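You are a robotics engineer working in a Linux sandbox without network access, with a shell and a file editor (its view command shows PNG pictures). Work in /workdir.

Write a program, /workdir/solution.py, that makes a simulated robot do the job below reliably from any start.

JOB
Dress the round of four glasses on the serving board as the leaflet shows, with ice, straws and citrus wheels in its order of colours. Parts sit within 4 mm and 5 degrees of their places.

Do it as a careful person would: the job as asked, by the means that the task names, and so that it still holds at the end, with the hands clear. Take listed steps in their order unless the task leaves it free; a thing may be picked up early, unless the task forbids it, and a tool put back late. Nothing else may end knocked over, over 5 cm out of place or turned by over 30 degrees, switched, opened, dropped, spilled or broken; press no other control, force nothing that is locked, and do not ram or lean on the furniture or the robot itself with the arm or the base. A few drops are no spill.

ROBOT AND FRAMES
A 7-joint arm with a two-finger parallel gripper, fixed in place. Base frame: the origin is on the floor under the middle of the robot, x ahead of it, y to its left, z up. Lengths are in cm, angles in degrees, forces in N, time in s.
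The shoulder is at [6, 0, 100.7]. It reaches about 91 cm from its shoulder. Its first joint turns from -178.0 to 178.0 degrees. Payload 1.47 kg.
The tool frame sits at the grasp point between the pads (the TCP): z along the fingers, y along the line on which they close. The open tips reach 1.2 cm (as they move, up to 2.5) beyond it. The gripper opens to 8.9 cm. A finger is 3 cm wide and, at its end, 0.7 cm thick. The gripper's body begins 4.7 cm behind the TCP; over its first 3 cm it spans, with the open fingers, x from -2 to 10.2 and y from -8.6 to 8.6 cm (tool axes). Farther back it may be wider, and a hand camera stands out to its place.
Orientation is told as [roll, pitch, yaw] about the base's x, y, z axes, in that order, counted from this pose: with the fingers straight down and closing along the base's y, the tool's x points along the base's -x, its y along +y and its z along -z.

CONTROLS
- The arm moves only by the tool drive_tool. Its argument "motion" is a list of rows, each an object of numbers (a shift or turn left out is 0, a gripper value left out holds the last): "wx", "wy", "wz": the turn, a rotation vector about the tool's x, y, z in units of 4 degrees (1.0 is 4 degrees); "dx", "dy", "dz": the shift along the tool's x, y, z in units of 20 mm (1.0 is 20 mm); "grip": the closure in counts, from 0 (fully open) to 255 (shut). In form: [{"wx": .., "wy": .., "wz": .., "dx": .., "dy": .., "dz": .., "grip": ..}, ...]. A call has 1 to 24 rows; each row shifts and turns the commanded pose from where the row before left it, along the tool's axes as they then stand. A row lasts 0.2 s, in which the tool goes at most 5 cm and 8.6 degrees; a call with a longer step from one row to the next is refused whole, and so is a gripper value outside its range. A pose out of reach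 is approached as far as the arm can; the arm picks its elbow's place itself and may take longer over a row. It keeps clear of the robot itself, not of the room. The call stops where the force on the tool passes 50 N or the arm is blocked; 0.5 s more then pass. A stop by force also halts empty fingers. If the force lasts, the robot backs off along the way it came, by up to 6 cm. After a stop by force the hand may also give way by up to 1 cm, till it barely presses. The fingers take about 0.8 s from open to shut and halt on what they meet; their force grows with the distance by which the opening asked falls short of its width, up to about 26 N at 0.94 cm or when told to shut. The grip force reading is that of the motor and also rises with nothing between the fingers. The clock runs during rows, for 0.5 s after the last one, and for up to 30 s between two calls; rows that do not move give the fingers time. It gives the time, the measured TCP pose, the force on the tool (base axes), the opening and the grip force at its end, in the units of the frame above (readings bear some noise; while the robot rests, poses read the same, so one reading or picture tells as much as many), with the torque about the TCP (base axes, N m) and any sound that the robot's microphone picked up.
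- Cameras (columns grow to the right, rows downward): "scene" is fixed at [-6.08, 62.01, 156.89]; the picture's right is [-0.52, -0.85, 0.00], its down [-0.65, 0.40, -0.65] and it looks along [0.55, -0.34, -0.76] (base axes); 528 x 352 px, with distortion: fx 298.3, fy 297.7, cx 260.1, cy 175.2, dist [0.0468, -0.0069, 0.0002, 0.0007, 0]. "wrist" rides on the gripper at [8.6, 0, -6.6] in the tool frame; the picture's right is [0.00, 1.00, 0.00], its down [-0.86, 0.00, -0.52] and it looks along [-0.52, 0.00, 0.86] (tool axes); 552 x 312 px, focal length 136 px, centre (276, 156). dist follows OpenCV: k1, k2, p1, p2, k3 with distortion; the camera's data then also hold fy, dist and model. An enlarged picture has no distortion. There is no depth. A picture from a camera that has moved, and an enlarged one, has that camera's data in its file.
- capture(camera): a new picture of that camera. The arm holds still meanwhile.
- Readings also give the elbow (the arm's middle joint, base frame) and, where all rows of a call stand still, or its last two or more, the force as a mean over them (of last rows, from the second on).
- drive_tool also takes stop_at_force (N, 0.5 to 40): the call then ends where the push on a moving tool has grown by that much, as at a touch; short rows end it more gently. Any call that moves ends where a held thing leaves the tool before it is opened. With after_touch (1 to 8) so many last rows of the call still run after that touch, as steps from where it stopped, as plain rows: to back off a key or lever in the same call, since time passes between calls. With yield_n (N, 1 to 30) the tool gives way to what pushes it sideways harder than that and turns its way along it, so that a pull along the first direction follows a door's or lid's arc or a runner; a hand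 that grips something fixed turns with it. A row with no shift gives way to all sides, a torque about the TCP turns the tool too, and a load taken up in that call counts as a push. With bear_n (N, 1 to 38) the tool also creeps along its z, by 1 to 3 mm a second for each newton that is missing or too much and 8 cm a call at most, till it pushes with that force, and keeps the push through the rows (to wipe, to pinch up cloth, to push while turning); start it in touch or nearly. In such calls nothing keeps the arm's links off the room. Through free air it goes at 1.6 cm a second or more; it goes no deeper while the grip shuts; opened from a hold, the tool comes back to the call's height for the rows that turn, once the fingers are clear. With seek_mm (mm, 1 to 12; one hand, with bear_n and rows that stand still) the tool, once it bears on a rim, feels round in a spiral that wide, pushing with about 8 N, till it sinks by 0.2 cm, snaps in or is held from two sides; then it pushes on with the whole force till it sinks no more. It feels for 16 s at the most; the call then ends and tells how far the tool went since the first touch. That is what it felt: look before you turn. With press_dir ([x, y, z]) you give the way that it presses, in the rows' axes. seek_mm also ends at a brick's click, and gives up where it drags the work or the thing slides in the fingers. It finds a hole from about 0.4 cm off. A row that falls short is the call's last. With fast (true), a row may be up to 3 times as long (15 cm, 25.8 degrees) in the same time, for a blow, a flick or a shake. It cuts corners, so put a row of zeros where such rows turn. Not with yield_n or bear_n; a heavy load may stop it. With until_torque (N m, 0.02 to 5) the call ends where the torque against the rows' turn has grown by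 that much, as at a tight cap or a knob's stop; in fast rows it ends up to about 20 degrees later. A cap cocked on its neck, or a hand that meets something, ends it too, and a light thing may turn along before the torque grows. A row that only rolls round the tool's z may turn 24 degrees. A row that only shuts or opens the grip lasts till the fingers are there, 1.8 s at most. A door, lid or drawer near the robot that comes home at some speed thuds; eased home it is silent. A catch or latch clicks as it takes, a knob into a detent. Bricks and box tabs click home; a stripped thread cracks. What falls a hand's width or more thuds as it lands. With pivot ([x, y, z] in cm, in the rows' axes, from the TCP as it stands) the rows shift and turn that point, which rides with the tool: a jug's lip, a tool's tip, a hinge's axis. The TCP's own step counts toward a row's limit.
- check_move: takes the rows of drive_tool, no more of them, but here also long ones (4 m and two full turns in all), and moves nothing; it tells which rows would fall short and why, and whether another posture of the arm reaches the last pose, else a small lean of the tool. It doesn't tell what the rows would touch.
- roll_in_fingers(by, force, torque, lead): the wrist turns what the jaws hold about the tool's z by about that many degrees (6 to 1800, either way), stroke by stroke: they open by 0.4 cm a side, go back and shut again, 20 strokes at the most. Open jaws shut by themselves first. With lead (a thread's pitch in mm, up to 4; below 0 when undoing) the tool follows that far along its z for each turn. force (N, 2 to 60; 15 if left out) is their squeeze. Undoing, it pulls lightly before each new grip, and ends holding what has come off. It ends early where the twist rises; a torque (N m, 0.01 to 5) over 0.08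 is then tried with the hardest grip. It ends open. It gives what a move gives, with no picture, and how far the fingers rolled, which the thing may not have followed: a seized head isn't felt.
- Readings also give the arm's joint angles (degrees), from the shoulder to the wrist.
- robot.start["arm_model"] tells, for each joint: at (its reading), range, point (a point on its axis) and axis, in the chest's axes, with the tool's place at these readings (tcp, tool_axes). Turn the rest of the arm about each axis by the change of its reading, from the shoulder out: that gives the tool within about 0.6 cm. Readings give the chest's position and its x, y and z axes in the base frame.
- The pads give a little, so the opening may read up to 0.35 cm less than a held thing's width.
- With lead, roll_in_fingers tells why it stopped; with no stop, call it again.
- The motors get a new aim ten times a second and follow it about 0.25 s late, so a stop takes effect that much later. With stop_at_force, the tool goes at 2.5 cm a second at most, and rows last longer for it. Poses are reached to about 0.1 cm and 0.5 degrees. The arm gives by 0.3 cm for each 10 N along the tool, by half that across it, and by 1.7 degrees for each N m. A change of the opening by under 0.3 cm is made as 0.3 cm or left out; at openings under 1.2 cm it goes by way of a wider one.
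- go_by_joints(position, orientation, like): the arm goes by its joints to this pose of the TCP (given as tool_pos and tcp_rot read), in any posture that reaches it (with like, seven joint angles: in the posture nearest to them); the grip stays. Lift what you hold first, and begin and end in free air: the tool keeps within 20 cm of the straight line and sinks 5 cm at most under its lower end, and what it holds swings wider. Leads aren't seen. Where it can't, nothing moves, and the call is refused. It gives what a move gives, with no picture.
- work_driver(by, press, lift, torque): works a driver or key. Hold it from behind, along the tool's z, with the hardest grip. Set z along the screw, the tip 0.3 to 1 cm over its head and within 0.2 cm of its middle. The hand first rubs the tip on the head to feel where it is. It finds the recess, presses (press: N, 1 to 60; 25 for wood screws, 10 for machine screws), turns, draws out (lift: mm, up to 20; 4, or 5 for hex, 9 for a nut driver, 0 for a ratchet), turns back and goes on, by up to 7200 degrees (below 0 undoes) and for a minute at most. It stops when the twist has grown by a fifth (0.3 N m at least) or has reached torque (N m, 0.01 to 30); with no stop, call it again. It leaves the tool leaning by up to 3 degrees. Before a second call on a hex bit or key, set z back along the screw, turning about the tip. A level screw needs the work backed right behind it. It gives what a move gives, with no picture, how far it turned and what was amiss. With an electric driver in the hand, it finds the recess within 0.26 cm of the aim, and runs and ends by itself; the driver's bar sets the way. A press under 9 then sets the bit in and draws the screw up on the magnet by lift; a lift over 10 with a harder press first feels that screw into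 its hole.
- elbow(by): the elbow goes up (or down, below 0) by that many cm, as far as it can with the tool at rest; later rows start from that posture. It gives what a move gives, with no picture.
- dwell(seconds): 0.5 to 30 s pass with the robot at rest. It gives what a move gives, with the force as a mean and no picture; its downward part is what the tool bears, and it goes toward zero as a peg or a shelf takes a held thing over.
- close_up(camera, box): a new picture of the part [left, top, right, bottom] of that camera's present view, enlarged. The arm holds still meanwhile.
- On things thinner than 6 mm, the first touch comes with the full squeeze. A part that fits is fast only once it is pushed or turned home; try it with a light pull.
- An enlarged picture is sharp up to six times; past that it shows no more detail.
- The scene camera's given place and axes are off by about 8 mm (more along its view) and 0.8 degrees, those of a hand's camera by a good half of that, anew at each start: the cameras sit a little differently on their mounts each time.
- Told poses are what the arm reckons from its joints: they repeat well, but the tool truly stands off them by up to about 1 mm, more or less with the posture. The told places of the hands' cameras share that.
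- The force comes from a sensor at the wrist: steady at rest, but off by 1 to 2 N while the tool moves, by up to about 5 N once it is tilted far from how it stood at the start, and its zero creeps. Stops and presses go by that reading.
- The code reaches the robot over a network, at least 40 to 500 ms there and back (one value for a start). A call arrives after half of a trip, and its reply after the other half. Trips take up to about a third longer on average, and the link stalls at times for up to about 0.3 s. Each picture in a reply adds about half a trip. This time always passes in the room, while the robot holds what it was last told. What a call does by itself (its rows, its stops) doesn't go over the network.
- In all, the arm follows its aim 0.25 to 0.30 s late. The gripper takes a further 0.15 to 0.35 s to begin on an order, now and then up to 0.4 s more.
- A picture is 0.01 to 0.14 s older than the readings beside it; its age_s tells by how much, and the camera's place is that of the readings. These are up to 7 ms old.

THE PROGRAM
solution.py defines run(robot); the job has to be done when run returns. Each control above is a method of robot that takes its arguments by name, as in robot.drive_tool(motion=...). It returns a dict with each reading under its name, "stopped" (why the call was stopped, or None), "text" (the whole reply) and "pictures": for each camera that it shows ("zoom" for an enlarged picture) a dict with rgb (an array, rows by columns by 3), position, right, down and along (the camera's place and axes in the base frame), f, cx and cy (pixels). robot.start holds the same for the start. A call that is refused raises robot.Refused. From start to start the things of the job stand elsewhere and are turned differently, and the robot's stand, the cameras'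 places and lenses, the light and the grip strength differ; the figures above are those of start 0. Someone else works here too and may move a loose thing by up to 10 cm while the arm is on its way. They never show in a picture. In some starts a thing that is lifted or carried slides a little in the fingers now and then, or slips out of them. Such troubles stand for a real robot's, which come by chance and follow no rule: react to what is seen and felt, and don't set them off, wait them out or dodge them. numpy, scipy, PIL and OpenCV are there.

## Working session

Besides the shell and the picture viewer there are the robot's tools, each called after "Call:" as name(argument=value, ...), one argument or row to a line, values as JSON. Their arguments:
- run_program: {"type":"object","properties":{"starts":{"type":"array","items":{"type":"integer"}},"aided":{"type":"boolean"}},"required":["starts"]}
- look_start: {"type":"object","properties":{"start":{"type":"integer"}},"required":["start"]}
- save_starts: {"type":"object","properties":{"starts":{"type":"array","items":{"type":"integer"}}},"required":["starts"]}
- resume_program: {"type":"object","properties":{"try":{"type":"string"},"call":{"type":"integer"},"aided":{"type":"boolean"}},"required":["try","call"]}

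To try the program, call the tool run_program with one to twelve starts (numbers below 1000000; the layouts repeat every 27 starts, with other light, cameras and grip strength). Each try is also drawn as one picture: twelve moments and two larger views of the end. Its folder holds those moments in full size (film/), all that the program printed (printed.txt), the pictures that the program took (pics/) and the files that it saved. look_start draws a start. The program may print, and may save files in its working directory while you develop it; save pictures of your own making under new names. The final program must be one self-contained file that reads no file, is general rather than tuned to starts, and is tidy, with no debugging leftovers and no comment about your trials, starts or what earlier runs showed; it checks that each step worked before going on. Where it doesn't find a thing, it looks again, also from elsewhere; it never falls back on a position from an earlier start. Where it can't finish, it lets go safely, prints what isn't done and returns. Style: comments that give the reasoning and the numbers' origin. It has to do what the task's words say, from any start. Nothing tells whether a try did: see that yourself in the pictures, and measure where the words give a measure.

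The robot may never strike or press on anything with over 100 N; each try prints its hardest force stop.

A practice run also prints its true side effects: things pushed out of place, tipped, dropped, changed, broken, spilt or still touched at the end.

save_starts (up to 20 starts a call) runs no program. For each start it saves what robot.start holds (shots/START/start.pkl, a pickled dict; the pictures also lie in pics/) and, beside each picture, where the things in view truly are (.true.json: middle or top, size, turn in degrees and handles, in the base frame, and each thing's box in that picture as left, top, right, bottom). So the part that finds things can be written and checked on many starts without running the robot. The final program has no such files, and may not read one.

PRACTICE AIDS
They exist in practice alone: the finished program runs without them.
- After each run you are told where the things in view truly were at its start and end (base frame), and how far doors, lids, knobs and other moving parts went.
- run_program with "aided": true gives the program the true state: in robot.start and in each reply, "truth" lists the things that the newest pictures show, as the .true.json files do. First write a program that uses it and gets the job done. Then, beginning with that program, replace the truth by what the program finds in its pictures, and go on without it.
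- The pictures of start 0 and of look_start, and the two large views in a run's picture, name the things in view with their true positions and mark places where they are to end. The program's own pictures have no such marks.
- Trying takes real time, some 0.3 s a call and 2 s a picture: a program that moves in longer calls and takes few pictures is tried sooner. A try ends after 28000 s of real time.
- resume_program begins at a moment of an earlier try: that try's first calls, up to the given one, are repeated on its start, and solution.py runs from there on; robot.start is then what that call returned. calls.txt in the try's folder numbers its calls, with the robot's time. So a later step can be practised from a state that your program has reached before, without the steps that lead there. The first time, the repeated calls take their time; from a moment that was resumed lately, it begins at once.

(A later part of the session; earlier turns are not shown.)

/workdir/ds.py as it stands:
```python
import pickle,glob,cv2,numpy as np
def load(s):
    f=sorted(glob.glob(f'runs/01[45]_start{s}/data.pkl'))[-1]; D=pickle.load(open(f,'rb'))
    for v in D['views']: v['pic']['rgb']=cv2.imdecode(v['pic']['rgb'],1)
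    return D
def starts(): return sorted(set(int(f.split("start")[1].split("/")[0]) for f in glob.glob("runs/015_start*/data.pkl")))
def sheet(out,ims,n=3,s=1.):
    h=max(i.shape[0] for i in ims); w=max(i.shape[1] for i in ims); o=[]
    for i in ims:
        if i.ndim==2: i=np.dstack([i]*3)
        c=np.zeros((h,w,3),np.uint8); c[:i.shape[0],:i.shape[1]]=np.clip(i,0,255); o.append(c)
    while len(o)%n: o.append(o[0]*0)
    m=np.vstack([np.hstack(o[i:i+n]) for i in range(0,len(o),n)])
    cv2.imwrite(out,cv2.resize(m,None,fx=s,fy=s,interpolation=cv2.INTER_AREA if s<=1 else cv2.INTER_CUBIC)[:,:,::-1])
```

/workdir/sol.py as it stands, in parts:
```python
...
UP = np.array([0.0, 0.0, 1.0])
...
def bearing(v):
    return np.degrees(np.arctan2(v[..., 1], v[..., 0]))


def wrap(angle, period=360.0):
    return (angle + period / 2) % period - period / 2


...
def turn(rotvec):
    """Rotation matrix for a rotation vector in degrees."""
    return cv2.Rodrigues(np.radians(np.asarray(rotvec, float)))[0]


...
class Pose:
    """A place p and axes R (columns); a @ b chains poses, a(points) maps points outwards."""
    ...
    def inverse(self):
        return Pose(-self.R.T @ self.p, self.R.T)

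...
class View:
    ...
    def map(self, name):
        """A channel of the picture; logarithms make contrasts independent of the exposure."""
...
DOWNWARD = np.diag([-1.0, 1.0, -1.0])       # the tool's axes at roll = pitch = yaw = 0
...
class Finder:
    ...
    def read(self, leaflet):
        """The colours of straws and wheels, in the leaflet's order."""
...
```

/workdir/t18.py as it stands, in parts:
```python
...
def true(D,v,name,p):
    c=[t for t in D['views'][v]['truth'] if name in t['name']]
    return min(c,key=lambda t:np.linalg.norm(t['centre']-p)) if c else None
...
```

View /workdir/v/a.png

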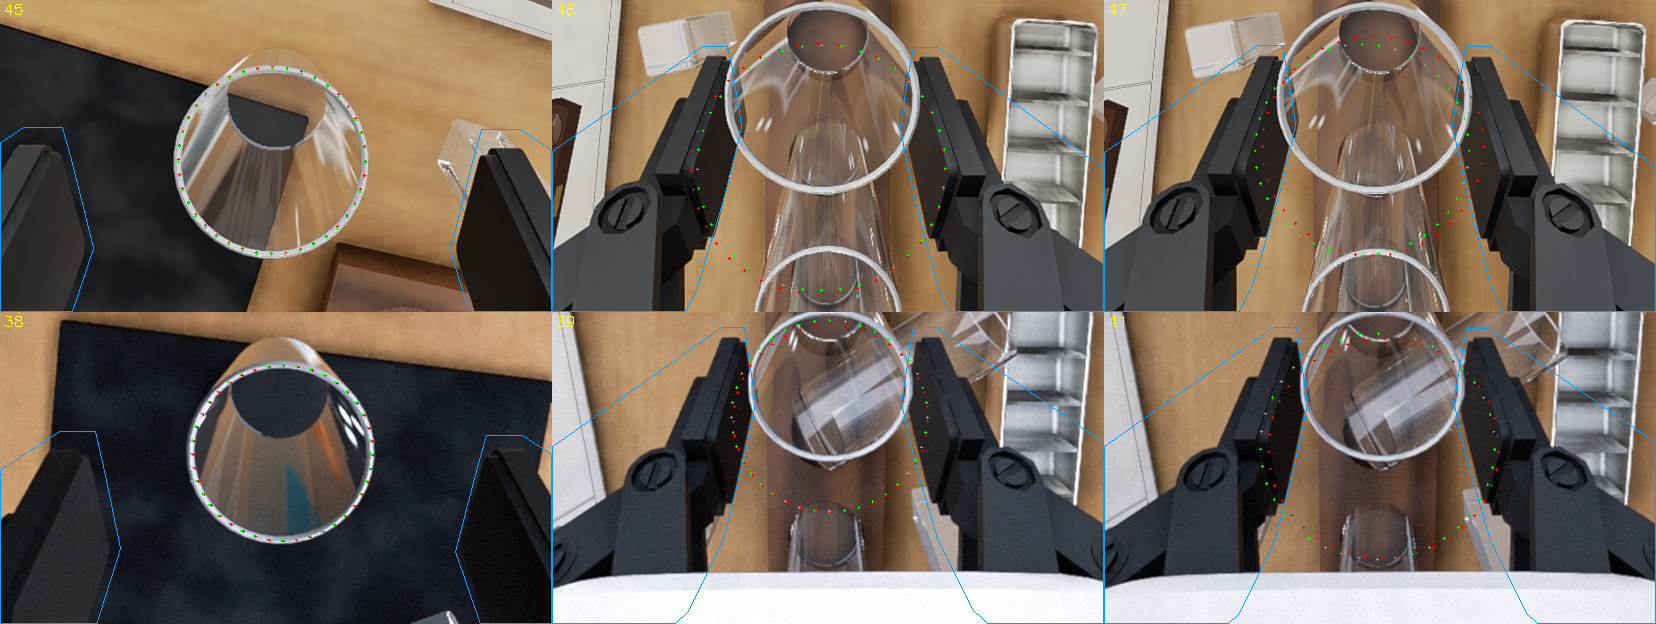

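```bash
cd /workdir; sed -n '/== straw 0/,/== wheel 0/p' runs/029_start2/log.txt | cut -c1-190
```

```text
[312 p84 476s] == straw 0
[316 p86 480s]    fit straw measure [86, 87] sup 0.92 0.98 mv 0.01 -0.02 0.05 rot 0.6 -0.2 0.0 err 0.04 -0.03 -0.21 tilt 0.1/0
[316 p86 480s]  choose green straw polar -41 58 94 -4 15 cost 0.00
[319 p87 484s]    fit straw pick [88] sup 0.92 mv -0.16 0.01 0.00 rot 0.0 -0.0 0.0 err -0.12 -0.01 -0.21 tilt 0.0/0
[323 p87 493s]  picked w 0.68 F 1.4
[326 p87 499s]  carried polar 7 46 111 -7 15
[327 p88 499s]    fit straw regard [89] sup 1.00 mv 0.00 0.04 -0.00 rot 0.0 -0.3 0.0 err -0.05 0.05 -0.21 tilt 0.3/0
[328 p89 499s]    fit glass find_rim [90] sup 0.93 mv 0.02 0.01 -0.00 rot 0.0 -0.0 0.0 err 0.08 -0.02 0.03 tilt 0.0/0
[329 p89 502s]   meets False 0.3 -0.7 -0.1 sq 1.7
[330 p89 504s]   meets False 0.4 -0.6 0.1 sq 1.4
[331 p89 505s]   meets False 0.3 -0.6 0.0 sq 1.7
[332 p89 507s]   meets False 0.2 -0.7 0.0 sq 1.6
[335 p89 514s]  lower rest -0.14 F 0.3 -0.6 0.2 T 0.09 0.05 0.00
[342 p91 524s]    fit glass find_rim [91, 92] sup 0.93 0.95 mv 0.01 0.00 -0.00 rot -0.0 0.0 -0.0 err 0.04 -0.08 0.03 tilt 0.0/0
[342 p91 524s]    fit straw straw_is_right [91, 92] sup 0.86 0.92 mv 0.14 -0.39 -0.11 rot 0.8 0.0 90.1 err 0.04 -0.01 -0.22 tilt 0.7/0
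[342 p91 524s]  WRONG straw 0 0.14 -0.39 -0.11 yaw 0.1 tilt 0.7
[342 p91 524s]  choose green straw polar 7 46 95 -7 15 cost 0.00
[345 p92 528s]    fit straw pick [93] sup 0.82 mv -0.04 0.02 -0.00 rot -0.1 0.0 -0.0 err -0.01 0.02 -0.22 tilt 0.6/0
[357 p92 549s]  picked w 0.68 F 2.3
[359 p92 551s]  carried polar 7 46 111 -7 15
[360 p93 551s]    fit straw regard [94] sup 1.00 mv 0.00 0.04 -0.00 rot 0.3 0.3 -0.0 err -0.09 -0.04 -0.21 tilt 0.4/0
[361 p94 551s]    fit glass find_rim [95] sup 0.93 mv -0.02 -0.01 -0.00 rot -0.0 0.0 -0.0 err 0.07 -0.03 0.03 tilt 0.0/0
[362 p94 553s]   meets False 0.6 -0.6 0.0 sq 2.3
[363 p94 556s]   meets False 0.5 -0.6 0.0 sq 2.0
[364 p94 557s]   meets False 0.4 -0.5 0.2 sq 2.2
[365 p94 559s]   meets False 0.4 -0.7 0.2 sq 2.1
[368 p94 566s]  lower rest -0.13 F 0.5 -0.8 0.1 T 0.10 0.07 0.01
[375 p96 574s]    fit glass find_rim [96, 97] sup 0.93 0.95 mv -0.00 0.02 -0.00 rot -0.0 0.0 -0.0 err 0.06 -0.03 0.02 tilt 0.0/0
[375 p96 574s]    fit straw straw_is_right [96, 97] sup 0.90 0.92 mv 0.26 -0.43 -0.12 rot 1.1 -0.2 90.1 err 0.04 0.01 -0.23 tilt 1.0/1
[375 p96 574s]  WRONG straw 0 0.26 -0.43 -0.12 yaw 0.1 tilt 1.0
[375 p96 574s]  choose green straw polar 6 46 95 -6 16 cost 0.00
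[378 p97 577s]    fit straw pick [98] sup 0.84 mv -0.07 -0.01 -0.00 rot 0.1 0.0 -0.0 err -0.03 0.03 -0.23 tilt 1.1/1
[384 p97 590s]  picked w 0.64 F 2.5
[386 p97 592s]  carried polar 7 46 111 -7 15
[387 p98 592s]    fit straw regard [99] sup 1.00 mv 0.00 0.02 -0.00 rot 0.0 0.2 -0.0 err -0.11 0.01 -0.29 tilt 0.3/1
[388 p99 592s]    fit glass find_rim [100] sup 0.93 mv 0.01 -0.03 -0.00 rot 0.0 -0.0 0.0 err 0.08 -0.04 0.02 tilt 0.0/0
[389 p99 594s]   meets False 0.3 -0.6 0.1 sq 3.0
[390 p99 596s]   meets False 0.3 -0.5 0.2 sq 2.4
[391 p99 598s]   meets False 0.3 -0.6 0.2 sq 2.4
[392 p99 600s]   meets False 0.4 -0.5 0.0 sq 1.9
[395 p99 608s]  lower rest -0.20 F 0.4 -0.7 0.1 T 0.10 0.06 0.00
[402 p101 614s]    fit glass find_rim [101, 102] sup 0.95 0.95 mv 0.01 0.02 -0.01 rot -0.0 0.0 0.0 err 0.09 0.00 0.01 tilt 0.0/0
[402 p101 614s]    fit straw straw_is_right [101, 102] sup 0.88 0.86 mv 0.30 -0.13 -0.10 rot 0.8 0.2 90.0 err 0.08 -0.00 -0.20 tilt 0.7/1
[402 p101 614s]  RIGHT straw 0 0.30 -0.13 -0.10 yaw 0.0 tilt 0.7
[402 p101 614s] == straw 1
[406 p103 619s]    fit straw measure [103, 104] sup 0.98 0.86 mv 0.07 -0.16 0.05 rot 0.4 -0.1 0.0 err -0.03 -0.03 -0.12 tilt 0.2/0
[406 p103 619s]  choose orange straw polar -50 49 94 5 15 cost 0.00
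[409 p104 622s]    fit straw pick [105] sup 0.88 mv -0.00 0.03 0.00 rot 0.2 -0.0 -0.0 err -0.04 0.04 -0.12 tilt 0.2/0
[415 p104 632s]  picked w 0.68 F 2.1
[418 p104 637s]  carried polar -4 46 111 4 15
[419 p105 637s]    fit straw regard [106] sup 1.00 mv 0.00 0.03 -0.00 rot -0.1 0.1 0.0 err -0.05 0.00 -0.07 tilt 0.2/0
[420 p106 637s]    fit glass find_rim [107] sup 0.92 mv -0.01 -0.03 -0.00 rot 0.0 -0.0 -0.0 err 0.04 -0.02 0.04 tilt 0.0/0
[421 p106 640s]   meets False 0.4 -0.9 0.0 sq 2.2
[422 p106 642s]   meets False 0.4 -0.8 0.1 sq 1.7
[423 p106 643s]   meets False 0.2 -0.7 0.2 sq 2.2
[424 p106 645s]   meets False 0.5 -0.6 0.1 sq 2.0
[427 p106 652s]  lower rest -0.06 F 0.4 -0.6 0.1 T 0.08 0.06 -0.01
[434 p108 662s]    fit glass find_rim [108, 109] sup 0.93 0.93 mv 0.04 -0.00 -0.03 rot -0.0 0.0 -0.0 err 0.06 0.04 0.01 tilt 0.0/0
[434 p108 662s]    fit straw straw_is_right [108, 109] sup 0.78 1.00 mv 0.13 -0.05 0.03 rot 0.0 -0.0 0.0 err 0.03 -0.05 -0.08 tilt 0.0/0
[434 p108 662s]  RIGHT straw 1 0.13 -0.05 0.03 yaw -0.0 tilt 0.0
[434 p108 662s] == straw 2
[438 p110 665s]    fit straw measure [110, 111] sup 0.94 0.96 mv 0.02 -0.01 0.19 rot 0.6 -0.3 0.0 err -0.01 0.03 -0.21 tilt 0.2/0
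[438 p110 665s]  choose blue straw polar -37 62 94 7 15 cost 0.00
[441 p111 669s]    fit straw pick [112] sup 1.00 mv -0.17 -0.01 0.00 rot 0.0 -0.0 0.0 err -0.18 0.03 -0.21 tilt 0.1/0
[447 p111 680s]  picked w 0.68 F 1.5
[450 p111 684s]  carried polar -14 47 111 14 15
[451 p112 684s]    fit straw regard [113] sup 1.00 mv 0.00 0.03 -0.00 rot -0.2 -0.2 0.0 err -0.08 0.05 -0.26 tilt 0.2/0
[452 p113 684s]    fit glass find_rim [114] sup 0.93 mv -0.03 -0.02 -0.00 rot 0.0 -0.0 -0.0 err 0.00 0.03 0.04 tilt 0.0/0
[453 p113 687s]   meets False 0.5 -0.7 0.1 sq 1.1
[454 p113 689s]   meets False 0.4 -0.6 0.1 sq 1.8
[455 p113 690s]   meets False 0.4 -0.7 0.0 sq 1.2
[456 p113 692s]   meets False 0.6 -0.6 0.1 sq 2.3
[459 p113 700s]  lower rest -0.16 F 0.3 -0.7 0.1 T 0.09 0.05 0.00
[466 p115 712s]    fit glass find_rim [115, 116] sup 0.94 0.91 mv 0.06 0.00 -0.02 rot 0.0 0.0 -0.0 err 0.07 -0.00 0.02 tilt 0.0/0
[466 p115 712s]    fit straw straw_is_right [115, 116] sup 0.78 0.96 mv 0.06 -0.12 -0.03 rot 0.5 0.2 -0.0 err 0.07 -0.04 -0.14 tilt 0.6/0
[466 p115 712s]  RIGHT straw 2 0.06 -0.12 -0.03 yaw 0.0 tilt 0.6
[466 p115 712s] == straw 3
[470 p117 717s]    fit straw measure [117, 118] sup 0.98 0.96 mv -0.00 -0.04 -0.04 rot 0.2 0.2 0.0 err 0.00 -0.02 -0.14 tilt 0.1/0
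[470 p117 717s]  choose yellow straw polar -45 53 94 0 15 cost 0.00
[473 p118 721s]    fit straw pick [119] sup 0.94 mv 0.00 -0.04 0.00 rot 0.2 -0.0 0.0 err 0.01 -0.02 -0.13 tilt 0.1/0
[477 p118 730s]  picked w 0.68 F 3.7
[478 p118 731s] LIKE -27 -6 0 102 7 71 -28 got -34 -6 7 102 8 72 -29
[480 p118 734s]  carried polar -24 50 111 24 15
[481 p119 734s]    fit straw regard [120] sup 1.00 mv 0.00 0.03 0.00 rot -0.1 0.1 -0.0 err -0.03 0.02 -0.09 tilt 0.1/0
[482 p120 734s]    fit glass find_rim [121] sup 0.93 mv 0.01 -0.01 -0.00 rot 0.0 -0.0 0.0 err 0.06 -0.02 0.04 tilt 0.0/0
[483 p120 736s]   meets False 0.5 -0.7 0.2 sq 3.1
[484 p120 739s]   meets False 0.4 -0.8 0.2 sq 2.7
[485 p120 740s]   meets False 0.5 -0.8 0.2 sq 3.1
[486 p120 742s]   meets False 0.5 -0.9 0.2 sq 3.3
[489 p120 749s]  lower rest -0.01 F 0.4 -0.9 1.0 T 0.11 0.07 0.00
[496 p122 757s]    fit glass find_rim [122, 123] sup 0.93 0.93 mv 0.05 0.03 -0.02 rot -0.0 0.0 0.0 err 0.07 0.09 0.02 tilt 0.0/0
[496 p122 757s]    fit straw straw_is_right [122, 123] sup 0.90 0.98 mv 0.02 -0.31 0.03 rot -0.1 0.0 -0.0 err 0.03 0.02 -0.08 tilt 0.1/0
[496 p122 757s]  WRONG straw 3 0.02 -0.31 0.03 yaw -0.0 tilt 0.1
[496 p122 757s]  choose yellow straw polar -24 50 96 -6 15 cost 0.00
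[499 p123 760s]    fit straw pick [124] sup 0.94 mv -0.05 -0.01 0.00 rot 0.1 0.0 -0.0 err -0.02 0.01 -0.08 tilt 0.1/0
[505 p123 772s]  picked w 0.68 F 2.7
[506 p123 774s]  carried polar -24 50 111 24 15
[507 p124 774s]    fit straw regard [125] sup 0.93 mv 0.00 0.04 0.00 rot 0.0 0.3 -0.0 err -0.36 0.02 -0.63 tilt 0.4/1
[508 p125 774s]    fit glass find_rim [126] sup 0.92 mv -0.08 -0.02 -0.00 rot 0.0 0.0 -0.0 err 0.03 -0.01 0.02 tilt 0.0/0
[509 p125 776s]   meets False 0.5 -0.8 0.0 sq 2.0
[510 p125 778s]   meets False 0.5 -1.1 0.0 sq 1.3
[511 p125 780s]   meets False 0.4 -0.7 0.2 sq 1.9
[512 p125 782s]   meets False 0.6 -0.8 0.0 sq 2.1
[515 p125 791s]  lower rest -0.66 F 0.2 -0.6 0.0 T 0.10 0.10 -0.01
[519 p125 796s]  lower rest -0.10 F 0.6 -0.8 0.0 T 0.11 0.10 0.01
[526 p127 805s]    fit glass find_rim [127, 128] sup 0.88 0.95 mv 0.08 -0.02 -0.02 rot -0.0 0.0 -0.0 err 0.06 0.09 -0.00 tilt 0.0/0
[526 p127 805s]    fit straw straw_is_right [127, 128] sup 0.92 0.78 mv 0.27 0.40 0.02 rot -2.3 3.3 90.0 err 0.07 -0.06 -0.07 tilt 3.6/4
[526 p127 805s]  WRONG straw 3 0.27 0.40 0.02 yaw 0.1 tilt 3.6
[526 p127 805s]  choose yellow straw polar -24 50 96 -6 12 cost 0.00
[529 p128 809s]    fit straw pick [129] sup 0.88 mv 0.05 0.03 0.00 rot 0.3 0.0 0.0 err 0.06 -0.01 -0.08 tilt 3.5/4
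[543 p128 833s]  picked w 0.68 F 0.9
[544 p128 834s] LIKE -27 -6 0 104 7 69 -28 got -20 -6 -7 104 6 69 -28
[545 p128 836s]  carried polar -24 50 111 24 15
[546 p129 836s]    fit straw regard [130] sup 1.00 mv 0.00 0.03 0.00 rot -0.3 0.5 0.0 err -0.03 0.03 -0.07 tilt 0.4/0
[547 p130 836s]    fit glass find_rim [131] sup 0.93 mv -0.08 0.02 0.00 rot 0.0 0.0 -0.0 err 0.02 -0.00 -0.00 tilt 0.0/0
[548 p130 839s]   meets False 0.4 -0.9 0.1 sq 0.8
[549 p130 841s]   meets False 0.7 -0.8 0.1 sq 1.1
[550 p130 842s]   meets False 0.3 -0.5 0.2 sq 0.9
[551 p130 844s]   meets False 0.6 -0.8 0.3 sq 0.6
[554 p130 852s]  lower rest -0.12 F 0.6 -0.6 0.2 T 0.09 0.12 -0.01
[561 p132 861s]    fit glass find_rim [132, 133] sup 1.00 0.94 mv 0.06 -0.02 -0.01 rot 0.0 0.0 0.0 err 0.07 -0.05 -0.01 tilt 0.0/0
[561 p132 861s]    fit straw straw_is_right [132, 133] sup 0.77 0.96 mv -2.72 -1.51 -0.42 rot -3.6 -9.3 90.2 err -0.13 -0.12 -0.31 tilt 9.0/9
[561 p132 861s]  WRONG straw 3 -2.72 -1.51 -0.42 yaw 0.7 tilt 9.0
[561 p132 861s]  choose yellow straw polar -21 47 95 -23 23 cost 0.00
[564 p133 866s]    fit straw pick [134] sup 0.92 mv -0.20 -0.05 0.00 rot 1.2 -0.0 0.0 err -0.15 -0.01 -0.35 tilt 8.6/9
[572 p133 881s]  picked w 0.68 F 2.2
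[575 p133 885s]  carried polar -24 50 111 24 15
[576 p134 885s]    fit straw regard [135] sup 1.00 mv 0.01 0.04 -0.00 rot 0.1 -1.0 0.0 err -0.16 -0.01 -0.31 tilt 1.0/1
[577 p135 885s]    fit glass find_rim [136] sup 0.93 mv -0.08 0.02 0.00 rot 0.0 0.0 -0.0 err 0.00 0.00 -0.01 tilt 0.0/0
[578 p135 888s]   meets False 0.9 -0.7 0.1 sq 2.8
[579 p135 890s]   meets False 0.6 -0.9 0.2 sq 2.4
[580 p135 892s]   meets False 0.7 -0.9 0.0 sq 2.2
[581 p135 893s]   meets False 0.7 -0.8 0.2 sq 2.3
[584 p135 901s]  lower rest -0.29 F 0.6 -1.0 0.1 T 0.14 0.10 0.00
[591 p137 910s]    fit glass find_rim [137, 138] sup 0.90 0.93 mv 0.08 0.00 0.00 rot 0.0 0.0 -0.0 err 0.03 0.08 -0.01 tilt 0.0/0
[591 p137 910s]    fit straw straw_is_right [137, 138] sup 0.83 0.76 mv 0.27 0.11 -0.57 rot -1.4 0.8 0.0 err 0.00 -0.10 -0.67 tilt 1.6/2
[591 p137 910s]  RIGHT straw 3 0.27 0.11 -0.57 yaw -0.0 tilt 1.6
[591 p137 910s] == wheel 0
```

```bash
cd /workdir; for s in 0 1 4 5 6; do echo S$s; grep -E "(WRONG|RIGHT) straw|TROUBLE.*straw|STOP" runs/029_start$s/log.txt | cut -c1-100 | awk '!/RIGHT/ || NR<12'; done
```

```text
S0
[344 p93 591s]  WRONG straw 0 -0.14 -0.30 -0.09 yaw -0.0 tilt 0.3
[369 p98 635s]  RIGHT straw 0 0.05 -0.22 -0.07 yaw -0.0 tilt 0.3
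[403 p105 690s]  RIGHT straw 1 -0.08 -0.09 0.03 yaw -0.0 tilt 0.4
[437 p112 748s]  RIGHT straw 2 -0.09 -0.25 -0.10 yaw -43.7 tilt 0.4
[469 p119 803s]  RIGHT straw 3 0.12 -0.27 -0.85 yaw -43.7 tilt 0.3
[551 p142 944s]  WRONG straw 0 0.07 -0.31 -0.13 yaw -0.0 tilt 0.1
[555 p144 949s]  RIGHT straw 1 0.02 -0.12 0.05 yaw 0.0 tilt 0.2
[559 p146 955s]  RIGHT straw 2 -0.09 -0.25 -0.09 yaw -0.0 tilt 0.3
[563 p148 961s]  RIGHT straw 3 0.04 -0.28 -0.04 yaw -43.7 tilt 0.3
[567 p150 968s]  WRONG straw 0 0.08 -0.31 -0.09 yaw 0.0 tilt 0.0
[592 p155 1012s]  WRONG straw 0 0.11 -0.45 -0.07 yaw 0.0 tilt 0.8
S1
[336 p91 466s]  RIGHT straw 0 0.01 0.22 -0.15 yaw -0.0 tilt 0.3
[368 p98 507s]  RIGHT straw 1 -0.13 -0.13 0.07 yaw -4.5 tilt 0.3
[398 p105 551s]  RIGHT straw 2 0.31 0.05 -0.12 yaw 0.0 tilt 1.3
[430 p112 597s]  WRONG straw 3 -0.45 -0.68 0.01 yaw -0.0 tilt 2.5
[458 p117 639s]  RIGHT straw 3 0.16 -0.04 0.05 yaw -0.0 tilt 0.4
[544 p140 750s]  RIGHT straw 0 -0.03 0.07 -0.17 yaw 0.0 tilt 0.1
[548 p142 754s]  RIGHT straw 1 -0.09 -0.02 -0.03 yaw 0.0 tilt 0.3
[552 p144 759s]  RIGHT straw 2 -0.07 0.03 -0.13 yaw -4.5 tilt 0.2
[556 p146 763s]  RIGHT straw 3 0.14 -0.04 0.04 yaw -4.5 tilt 0.3
S4
[317 p88 556s]  RIGHT straw 0 0.08 -0.07 -0.09 yaw 41.7 tilt 0.4
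[349 p95 611s]  RIGHT straw 1 0.00 -0.37 -0.08 yaw 41.8 tilt 1.0
[379 p102 664s]  WRONG straw 2 -0.28 -0.41 -0.08 yaw -0.0 tilt 0.2
[406 p107 713s]  WRONG straw 2 -0.15 -0.38 -0.09 yaw 0.0 tilt 0.7
[435 p112 764s]  RIGHT straw 2 -0.23 -0.27 -0.12 yaw 41.7 tilt 0.7
[493 p128 858s]  RIGHT straw 0 0.06 -0.20 -0.13 yaw 0.0 tilt 0.2
[497 p130 862s]  RIGHT straw 1 -0.04 -0.23 -0.01 yaw 0.0 tilt 0.3
[501 p132 867s]  RIGHT straw 2 -0.12 -0.15 -0.09 yaw 0.0 tilt 0.2
S5
[429 p130 667s]  RIGHT straw 0 -0.14 0.13 -0.07 yaw 0.0 tilt 1.3
[579 p180 870s]  RIGHT straw 3 0.15 -0.14 -0.02 yaw 0.0 tilt 0.8
[733 p239 1126s]  RIGHT straw 0 0.09 -0.17 -0.03 yaw -0.0 tilt 0.2
[737 p241 1132s]  WRONG straw 3 2.11 -0.34 -0.09 yaw -0.1 tilt 6.9
[741 p243 1135s]  WRONG straw 3 2.11 -0.34 -0.13 yaw -0.1 tilt 7.2
[765 p248 1175s]  RIGHT straw 3 0.06 -0.21 0.06 yaw 0.1 tilt 0.4
[769 p250 1178s]  RIGHT straw 0 0.10 -0.16 -0.10 yaw 0.1 tilt 0.0
[773 p252 1183s]  RIGHT straw 3 0.05 -0.17 -0.01 yaw 0.1 tilt 0.3
S6
[348 p95 515s]  RIGHT straw 0 -0.05 -0.24 -0.10 yaw -4.3 tilt 0.2
[378 p102 557s]  RIGHT straw 1 0.17 0.10 0.07 yaw -0.0 tilt 1.0
[410 p109 610s]  RIGHT straw 2 -0.02 -0.09 -0.13 yaw -0.0 tilt 0.1
[440 p116 652s]  RIGHT straw 3 -0.08 -0.03 0.04 yaw 0.0 tilt 0.3
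[526 p139 775s]  RIGHT straw 0 -0.03 -0.20 -0.06 yaw -0.0 tilt 0.2
[530 p141 778s]  RIGHT straw 1 -0.03 -0.19 0.09 yaw 0.0 tilt 0.2
[534 p143 786s]  RIGHT straw 2 -0.03 -0.12 -0.09 yaw 0.0 tilt 0.1
[538 p145 790s]  RIGHT straw 3 0.10 0.01 0.07 yaw -0.0 tilt 0.7
```

```bash
cd /workdir; cat > m3.py <<'E'
import sys,glob
from pv import *
def toolpose(e): return Pose(e['tool_pos'],Rotation.from_euler('xyz',e['tcp_rot'],degrees=True).as_matrix()@DOWNWARD)
rows=[]
for r in sorted(sum([glob.glob(f'runs/{a}*') for a in sys.argv[1:]],[])):
    D=pickle.load(open(r+'/data.pkl','rb')); C=D['cases']; L=D['log']; V=D['views']
    b=[c for c in C if c['kind']=='board' and c['ctx']=='find_board']
    if not b: continue
    txt=open(r+'/log.txt').read(); ln=[l for l in txt.split('\n') if '] board ' in l]
    if not ln: continue
    yaw=float(ln[0].split()[7]); B=turn(UP*yaw)
    for k,c in enumerate(C):
        if c['kind']=='straw' and c['ctx']=='regard':
            v=V[c['views'][0]]; grasp=Pose(*v['tool']).inverse()@Pose(*c['out'])
            rim=next((d for d in C[k:] if d['ctx']=='find_rim'),None)
            rel=next((i for i,e in enumerate(L) if e['n']>v['n'] and e['name']=='drive_tool' and e['args']['motion'][0].get('grip')==215),None)
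            if rel is None or rim is None: continue
            after=[d for d in C[k:] if d['ctx']=='straw_is_right' and V[d['views'][0]]['n']>L[rel]['n']]
            if not after: continue
            a=max([d for d in after if d['views']==after[0]['views']],key=lambda d:np.nanmean(d['sup']))
            rim2=[d for d in C if d['ctx']=='find_rim' and d['views']==a['views']][0]
            h=toolpose(L[rel-1])@grasp; o=rim['out'][0]; o2=rim2['out'][0]
            f=lambda P,o:np.r_[((P([0,0,0])-o)@B)[:2]-[0,1.95],((P([0,0,-19])-o)@B)[:2]-[0,1.95]]
            az=wrap(bearing(toolpose(L[rel-1]).R[:,0])-yaw-90)
            row=np.r_[f(h,o),f(Pose(*a['out']),o2),az]; rows.append(row)
            print(r[5:],L[rel]['n'],'held top/foot',*['%5.2f'%x for x in row[:4]],'| after',*['%5.2f'%x for x in row[4:8]],'az %4.0f'%az,'Fz',L[rel-1]['contact_force'][2],'zfoot %.2f'%(h([0,0,-19])[2]-o[2]+12.3))
R=np.array(rows); ok=np.abs(R[:,4:8]).max(1)<.8
print(len(R),ok.sum(),np.round(R[ok].mean(0),2),np.round(R[ok].std(0),2))
E
python m3.py 029
```

```text
029_start0 339 held top/foot  0.04  0.04  0.00  0.06 | after -0.14 -0.30 -0.05 -0.29 az    0 Fz 0.2 zfoot -0.06
029_start0 364 held top/foot -0.02 -0.01 -0.05 -0.03 | after  0.05 -0.22  0.02 -0.32 az   -0 Fz 0.6 zfoot -0.03
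029_start0 398 held top/foot  0.03  0.00 -0.00  0.04 | after -0.08 -0.09  0.04 -0.06 az   -0 Fz 0.1 zfoot 0.12
029_start0 432 held top/foot -0.00 -0.06  0.03 -0.11 | after -0.09 -0.25 -0.08 -0.12 az   -0 Fz 0.3 zfoot 0.33
029_start0 464 held top/foot  0.01  0.01 -0.04 -0.02 | after  0.12 -0.27  0.06 -0.21 az   -0 Fz 0.3 zfoot 0.06
029_start0 587 held top/foot  0.00  0.02  0.05  0.00 | after  0.11 -0.45  0.08 -0.20 az   -0 Fz 0.0 zfoot -0.00
029_start0 614 held top/foot  0.00 -0.12 -0.00 -0.12 | after  0.04 -0.30  0.08 -0.13 az    0 Fz 0.2 zfoot 0.35
029_start1 331 held top/foot  0.08  0.07  0.03  0.11 | after  0.01  0.22  0.00  0.10 az -180 Fz -0.4 zfoot -0.09
029_start1 363 held top/foot -0.02  0.01 -0.08  0.12 | after -0.13 -0.13 -0.03 -0.10 az -180 Fz -0.4 zfoot 0.23
029_start1 393 held top/foot -0.06  0.04 -0.12  0.16 | after  0.31  0.05 -0.13  0.06 az -180 Fz -0.3 zfoot -0.03
029_start1 425 held top/foot -0.03 -0.03  0.06 -0.02 | after -0.45 -0.68 -0.02  0.04 az  180 Fz 0.0 zfoot 0.16
029_start1 453 held top/foot  0.04  0.06  0.08  0.06 | after  0.16 -0.04  0.05 -0.13 az  180 Fz 0.2 zfoot 0.11
029_start2 337 held top/foot -0.00 -0.04 -0.13 -0.16 | after  0.14 -0.39 -0.03 -0.23 az    1 Fz 0.0 zfoot -0.01
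029_start2 370 held top/foot -0.00  0.09  0.08  0.06 | after  0.26 -0.43  0.07 -0.14 az    0 Fz 0.0 zfoot 0.01
029_start2 397 held top/foot -0.05  0.01 -0.03  0.17 | after  0.30 -0.13  0.10  0.01 az   -0 Fz 0.3 zfoot -0.14
029_start2 429 held top/foot  0.03  0.02  0.08  0.12 | after  0.13 -0.05  0.14 -0.04 az    0 Fz 0.0 zfoot -0.00
029_start2 461 held top/foot -0.01 -0.02 -0.08  0.00 | after  0.06 -0.12  0.01  0.05 az    0 Fz 0.2 zfoot -0.12
029_start2 491 held top/foot -0.02 -0.07  0.00 -0.10 | after  0.02 -0.31  0.02 -0.35 az    0 Fz 0.1 zfoot 0.03
029_start2 521 held top/foot -0.04 -0.47 -0.13 -0.13 | after  0.27  0.40  0.05 -0.78 az    0 Fz 0.0 zfoot -0.56
029_start2 556 held top/foot -0.02  0.06 -0.08  0.05 | after -2.72 -1.51 -0.01 -0.31 az   -1 Fz 0.1 zfoot -0.04
029_start2 586 held top/foot  0.05  0.00  0.08 -0.04 | after  0.27  0.11  0.01 -0.37 az   -0 Fz -0.1 zfoot -0.10
029_start2 712 held top/foot -0.03  0.01 -0.10  0.09 | after -0.21 -1.62 -0.72  0.36 az   -0 Fz 0.1 zfoot 0.16
029_start2 738 held top/foot -0.05 -0.02 -0.04 -0.14 | after -0.02 -0.09  0.02 -0.15 az    0 Fz 0.0 zfoot 0.00
029_start4 312 held top/foot  0.01  0.03 -0.05  0.03 | after  0.08 -0.07 -0.04 -0.14 az   -0 Fz -0.5 zfoot -0.03
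029_start4 344 held top/foot  0.01  0.03  0.04  0.01 | after  0.00 -0.37 -0.15 -0.09 az   -0 Fz -0.4 zfoot 0.15
029_start4 374 held top/foot -0.04  0.13 -0.08  0.07 | after -0.28 -0.41 -0.27 -0.33 az    0 Fz -0.5 zfoot -0.03
029_start4 401 held top/foot -0.01  0.01 -0.05 -0.02 | after -0.15 -0.38 -0.15 -0.16 az   -0 Fz -0.1 zfoot -0.04
029_start4 430 held top/foot  0.02  0.03 -0.00 -0.01 | after -0.23 -0.27 -0.14 -0.04 az   -0 Fz -0.4 zfoot -0.02
029_start5 424 held top/foot -0.01 -0.06  0.05 -0.09 | after -0.14  0.13  0.12 -0.20 az    0 Fz -0.7 zfoot -0.01
029_start5 546 held top/foot 34.93 -10.00 34.83 -10.02 | after  0.15 -0.14 -0.11 -0.13 az  -45 Fz -0.6 zfoot -1.53
029_start5 546 held top/foot 34.93 -10.23 34.79 -10.27 | after  0.15 -0.14 -0.11 -0.13 az  -45 Fz -0.6 zfoot -1.53
029_start5 546 held top/foot 35.03 -10.00 34.91 -10.06 | after  0.15 -0.14 -0.11 -0.13 az  -45 Fz -0.6 zfoot -1.53
029_start5 546 held top/foot 35.08 -10.14 34.96 -10.20 | after  0.15 -0.14 -0.11 -0.13 az  -45 Fz -0.6 zfoot -1.53
029_start5 546 held top/foot 35.04 -10.14 34.93 -10.22 | after  0.15 -0.14 -0.11 -0.13 az  -45 Fz -0.6 zfoot -1.53
029_start5 546 held top/foot 35.11 -10.25 35.01 -10.31 | after  0.15 -0.14 -0.11 -0.13 az  -45 Fz -0.6 zfoot -1.53
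029_start5 546 held top/foot 35.10 -10.21 35.03 -10.23 | after  0.15 -0.14 -0.11 -0.13 az  -45 Fz -0.6 zfoot -1.53
029_start5 546 held top/foot 35.10 -10.15 35.03 -10.18 | after  0.15 -0.14 -0.11 -0.13 az  -45 Fz -0.6 zfoot -1.53
029_start5 546 held top/foot 35.04 -10.02 34.95 -10.02 | after  0.15 -0.14 -0.11 -0.13 az  -45 Fz -0.6 zfoot -1.53
029_start5 546 held top/foot 35.01 -9.93 34.90 -9.98 | after  0.15 -0.14 -0.11 -0.13 az  -45 Fz -0.6 zfoot -1.53
029_start5 574 held top/foot -0.03 -0.04 -0.01  0.01 | after  0.15 -0.14 -0.11 -0.13 az   -0 Fz -0.5 zfoot 0.03
029_start5 760 held top/foot  0.01 -0.03  0.06  0.01 | after  0.06 -0.21 -0.06 -0.13 az   -0 Fz -0.9 zfoot 0.11
029_start6 343 held top/foot -0.06  0.06 -0.15  0.04 | after -0.05 -0.24  0.01 -0.24 az    0 Fz 0.0 zfoot -0.09
029_start6 373 held top/foot  0.05  0.03 -0.04 -0.09 | after  0.17  0.10  0.02 -0.18 az    0 Fz -0.2 zfoot 0.21
029_start6 405 held top/foot  0.06 -0.00  0.04  0.03 | after -0.02 -0.09 -0.00 -0.07 az    0 Fz -0.1 zfoot -0.02
029_start6 435 held top/foot -0.03  0.10  0.01  0.08 | after -0.08 -0.03 -0.11  0.06 az   -0 Fz 0.2 zfoot 0.26
45 43 [  8.15  -2.36   8.11  -2.36   0.05  -0.16  -0.04  -0.15 -14.53] [14.8   4.27 14.76  4.29  0.16  0.19  0.09  0.14 63.34]
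```

View /workdir/runs/029_start0/film.png

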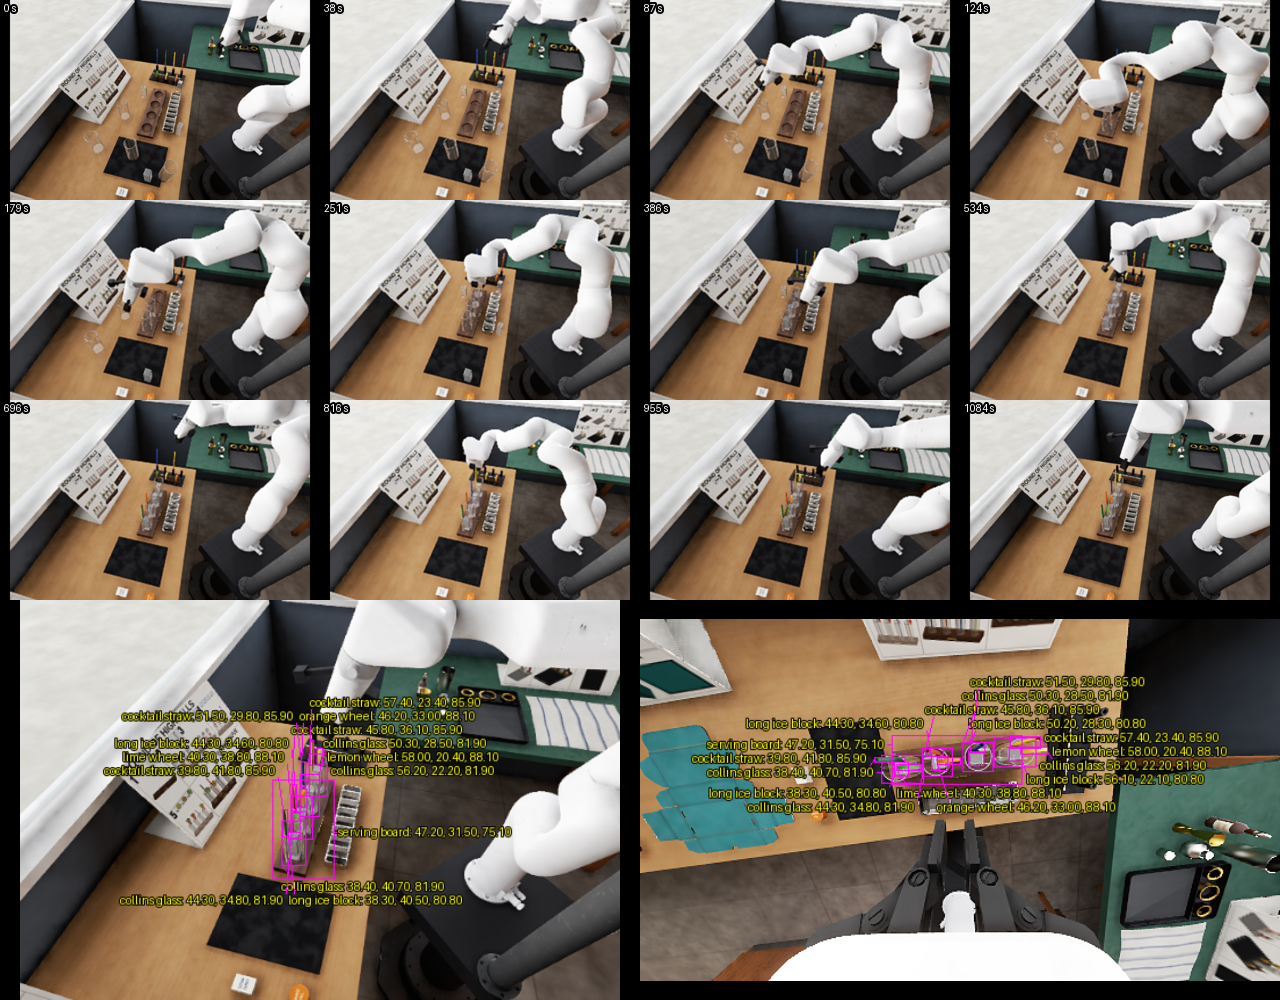

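```bash
cd /workdir; ls runs/029_start0 shots/0 shots/0/pics 2>/dev/null | head -40; python -c "
import json;d=json.load(open('shots/0/pics/000_scene.true.json'));print(d if isinstance(d,dict) else d[:3])" | cut -c1-1200
```

```text
runs/029_start0:
calls.txt
data.pkl
film
film.png
log.txt
pics
printed.txt
solution.py

shots/0:
pics
start.pkl

shots/0/pics:
000_scene.json
000_scene.png
000_scene.true.json
000_wrist.json
000_wrist.png
000_wrist.true.json
{'time_s': 0.0, 'things': [{'name': 'serving board', 'centre': [47.2, 31.5, 75.1], 'size': [35.0, 9.1, 2.2], 'yaw': -46.0, 'tilt': 0, 'foot_top_z': [74.0, 76.2], 'box': [222, 155, 276, 245]}, {'name': 'collins glass', 'centre': [12.3, 45.2, 81.1], 'size': [5.5, 5.5, 13.5], 'yaw': -6.0, 'tilt': 10, 'foot_top_z': [73.8, 88.4], 'box': [261, 281, 295, 321]}, {'name': 'long ice block', 'centre': [15.9, 52.8, 79.0], 'size': [2.8, 2.8, 8.8], 'yaw': 130.0, 'tilt': 0, 'foot_top_z': [74.6, 83.4], 'box': [234, 296, 250, 321]}, {'name': 'cocktail straw', 'centre': [72.7, 6.3, 84.3], 'size': [0.7, 0.7, 19.0], 'yaw': 130.0, 'tilt': 0, 'foot_top_z': [74.8, 93.8], 'box': [272, 88, 275, 119]}, {'name': 'lime wheel', 'centre': [71.2, 14.3, 78.4], 'size': [4.8, 0.7, 4.7], 'yaw': -50.0, 'tilt': 0, 'foot_top_z': [76.1, 80.8], 'box': [255, 124, 261, 137]}, {'name': 'collins glass', 'centre': [41.9, 67.3, 80.7], 'size': [5.5, 5.5, 13.5], 'yaw': -169.0, 'tilt': 0, 'foot_top_z': [74.0, 87.5], 'box': [131, 230, 166, 271]}, {'name': 'long ice block', 'centre': [52.8, 8.1, 78.4], 'size': [2.8, 2.8, 8.8], 'yaw': -148.0, 'tilt': 0, 'foot_top_z': [74.0, 82.8], 'box': [293, 141, 305, 164]}, {'name': 'cocktail str
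```

```bash
cd /workdir; cat > st.py <<'E'
import sys,glob,re,numpy as np,collections
S=collections.defaultdict(list)
for r in sorted(sum([glob.glob(f'runs/{a}*/log.txt') for a in sys.argv[1:]],[])):
    for l in open(r):
        m=re.search(r'fit (\w+) (\w+) .*sup ([\d. na]+) mv.* err (\S+) (\S+) (\S+) tilt (\S+)/(\d+)',l)
        if m and min(map(float,m[3].split()))>.5:
            e=[float(m[i]) for i in (4,5,6)]
            if np.abs(e).max()<1: S[m[1],m[2]].append(e)
for k,v in sorted(S.items()): print(k,len(v),'mean',np.round(np.mean(v,0),2),'sd',np.round(np.std(v,0),2),'max',np.round(np.abs(v).max(0),2))
E
python st.py 026 027 029; grep -h "fit straw regard" runs/02[69]*/log.txt | awk '{print $(NF-4),$(NF-3),$(NF-2),$NF}' | tr '\n' ';'
```

```text
('board', 'board_stands') 24 mean [ 0.01  0.03 -0.08] sd [0.06 0.08 0.05] max [0.12 0.22 0.14]
('board', 'find_board') 15 mean [ 0.01 -0.01 -0.08] sd [0.06 0.08 0.04] max [0.13 0.18 0.14]
('board', 'follow_board') 5 mean [-0.21 -0.04 -0.06] sd [0.01 0.04 0.  ] max [0.23 0.09 0.06]
('glass', 'find_rim') 525 mean [ 0.03 -0.02  0.02] sd [0.07 0.07 0.05] max [0.19 0.23 0.18]
('glass', 'glass_is_right') 56 mean [ 0.02 -0.01  0.03] sd [0.05 0.09 0.05] max [0.11 0.21 0.16]
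('glass', 'measure') 69 mean [ 0.02 -0.01  0.01] sd [0.06 0.1  0.06] max [0.16 0.25 0.15]
('glass', 'pick') 59 mean [-0.   -0.02  0.03] sd [0.06 0.07 0.05] max [0.15 0.19 0.17]
('glass', 'regard') 56 mean [ 0.01  0.03 -0.  ] sd [0.09 0.07 0.08] max [0.35 0.16 0.3 ]
('ice', 'ice_is_right') 96 mean [ 0.03 -0.   -0.02] sd [0.05 0.08 0.06] max [0.18 0.19 0.19]
('ice', 'measure') 48 mean [0.02 0.   0.07] sd [0.06 0.09 0.07] max [0.15 0.23 0.23]
('ice', 'pick') 48 mean [-0.    0.01  0.05] sd [0.09 0.08 0.06] max [0.21 0.16 0.2 ]
('ice', 'regard') 57 mean [ 0.05 -0.    0.02] sd [0.09 0.06 0.09] max [0.23 0.13 0.37]
('straw', 'measure') 49 mean [ 0.02 -0.02 -0.1 ] sd [0.06 0.07 0.11] max [0.15 0.2  0.31]
('straw', 'pick') 130 mean [ 0.01 -0.   -0.11] sd [0.11 0.07 0.14] max [0.82 0.17 0.92]
('straw', 'regard') 139 mean [-0.   -0.01 -0.06] sd [0.13 0.07 0.19] max [0.47 0.15 0.74]
('straw', 'straw_is_right') 181 mean [ 0.02 -0.02 -0.11] sd [0.07 0.08 0.13] max [0.25 0.34 0.92]
('wheel', 'measure') 31 mean [-0.01 -0.02  0.03] sd [0.05 0.08 0.06] max [0.13 0.17 0.13]
('wheel', 'pick') 31 mean [ 0.05 -0.01  0.03] sd [0.06 0.07 0.06] max [0.25 0.19 0.13]
('wheel', 'regard') 39 mean [0.01 0.02 0.04] sd [0.06 0.05 0.1 ] max [0.21 0.13 0.31]
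('wheel', 'wheel_is_right') 74 mean [ 0.   -0.02 -0.03] sd [0.05 0.08 0.07] max [0.1  0.2  0.24]
0.06 -0.01 -0.13 0.4/0;-0.10 -0.03 -0.27 0.3/1;0.02 -0.13 -0.00 0.5/0;0.01 -0.09 -0.15 2.8/2;0.00 -0.06 -0.10 0.2/0;0.02 -0.09 -0.12 0.4/0;0.04 -0.12 -0.03 0.3/0;0.06 -0.08 -0.21 0.8/0;0.01 0.09 -0.28 0.2/0;0.03 0.04 -0.14 0.1/1;0.04 0.08 0.07 0.2/0;-0.17 0.04 -0.69 0.3/1;0.12 0.07 -0.01 0.3/1;-0.03 0.08 -0.20 0.1/0;-0.16 0.03 -0.18 0.3/0;-0.15 -0.07 -0.10 0.5/1;-0.12 -0.00 -0.11 0.3/0;-0.05 0.01 0.06 0.4/0;-0.16 0.04 -0.25 0.6/1;-0.02 0.00 0.07 0.9/1;-0.18 0.04 -0.42 0.6/1;0.03 0.01 -0.10 0.2/1;-0.05 0.04 0.02 0.6/1;-0.07 -0.07 -0.06 0.3/0;-0.04 0.09 -0.07 0.4/0;0.13 0.11 -0.06 0.3/1;0.08 0.11 -0.00 0.3/0;-0.02 0.06 0.07 0.1/1;-0.08 -0.13 -0.24 0.4/0;0.03 -0.14 -0.19 0.2/0;0.06 -0.08 0.05 0.6/0;0.07 -0.15 0.17 0.7/1;-0.06 -0.12 -0.10 0.3/0;-0.00 -0.07 -0.17 0.1/0;0.09 -0.15 0.18 0.6/1;-0.11 -0.03 -0.25 0.3/0;0.05 0.00 0.07 0.5/1;-0.02 -0.01 -0.12 0.4/0;-0.03 0.03 -0.12 0.2/1;0.08 0.01 -0.24 0.1/0;-0.05 0.05 -0.21 0.3/0;-0.09 -0.04 -0.21 0.4/0;-0.11 0.01 -0.29 0.3/1;-0.05 0.00 -0.07 0.2/0;-0.08 0.05 -0.26 0.2/0;-0.03 0.02 -0.09 0.1/0;-0.36 0.02 -0.63 0.4/1;-0.03 0.03 -0.07 0.4/0;-0.16 -0.01 -0.31 1.0/1;0.00 -0.01 -0.04 0.8/1;-0.10 0.04 -0.16 0.3/0;-0.11 0.10 -0.11 0.4/0;-0.01 0.05 -0.02 0.1/0;-0.08 0.09 -0.17 0.2/0;-0.03 0.03 -0.12 0.3/0;-0.11 0.08 -0.10 0.4/1;-0.15 -0.10 -0.14 0.3/0;-0.03 -0.14 0.09 0.8/1;-0.03 -0.07 0.10 0.3/1;-0.05 -0.13 0.14 0.0/0;-0.06 -0.08 0.09 0.1/0;-0.04 -0.06 0.11 0.1/1;-0.05 -0.14 0.09 0.2/1;-0.02 -0.14 0.02 0.1/0;0.05 -0.14 0.11 0.1/1;0.03 -0.13 0.04 0.0/0;-0.04 -0.11 0.06 0.2/0;-0.23 -0.14 0.00 0.2/0;-0.05 -0.12 -0.02 0.8/0;-0.13 -0.02 -0.29 0.4/0;-0.02 -0.04 0.08 0.5/0;-0.10 -0.07 -0.34 0.6/1;0.03 -0.04 -0.02 0.5/0;
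```

```bash
cd /workdir; python pv.py 029_start2 86 88 89 125 122 124
```

```text
(no output)
```

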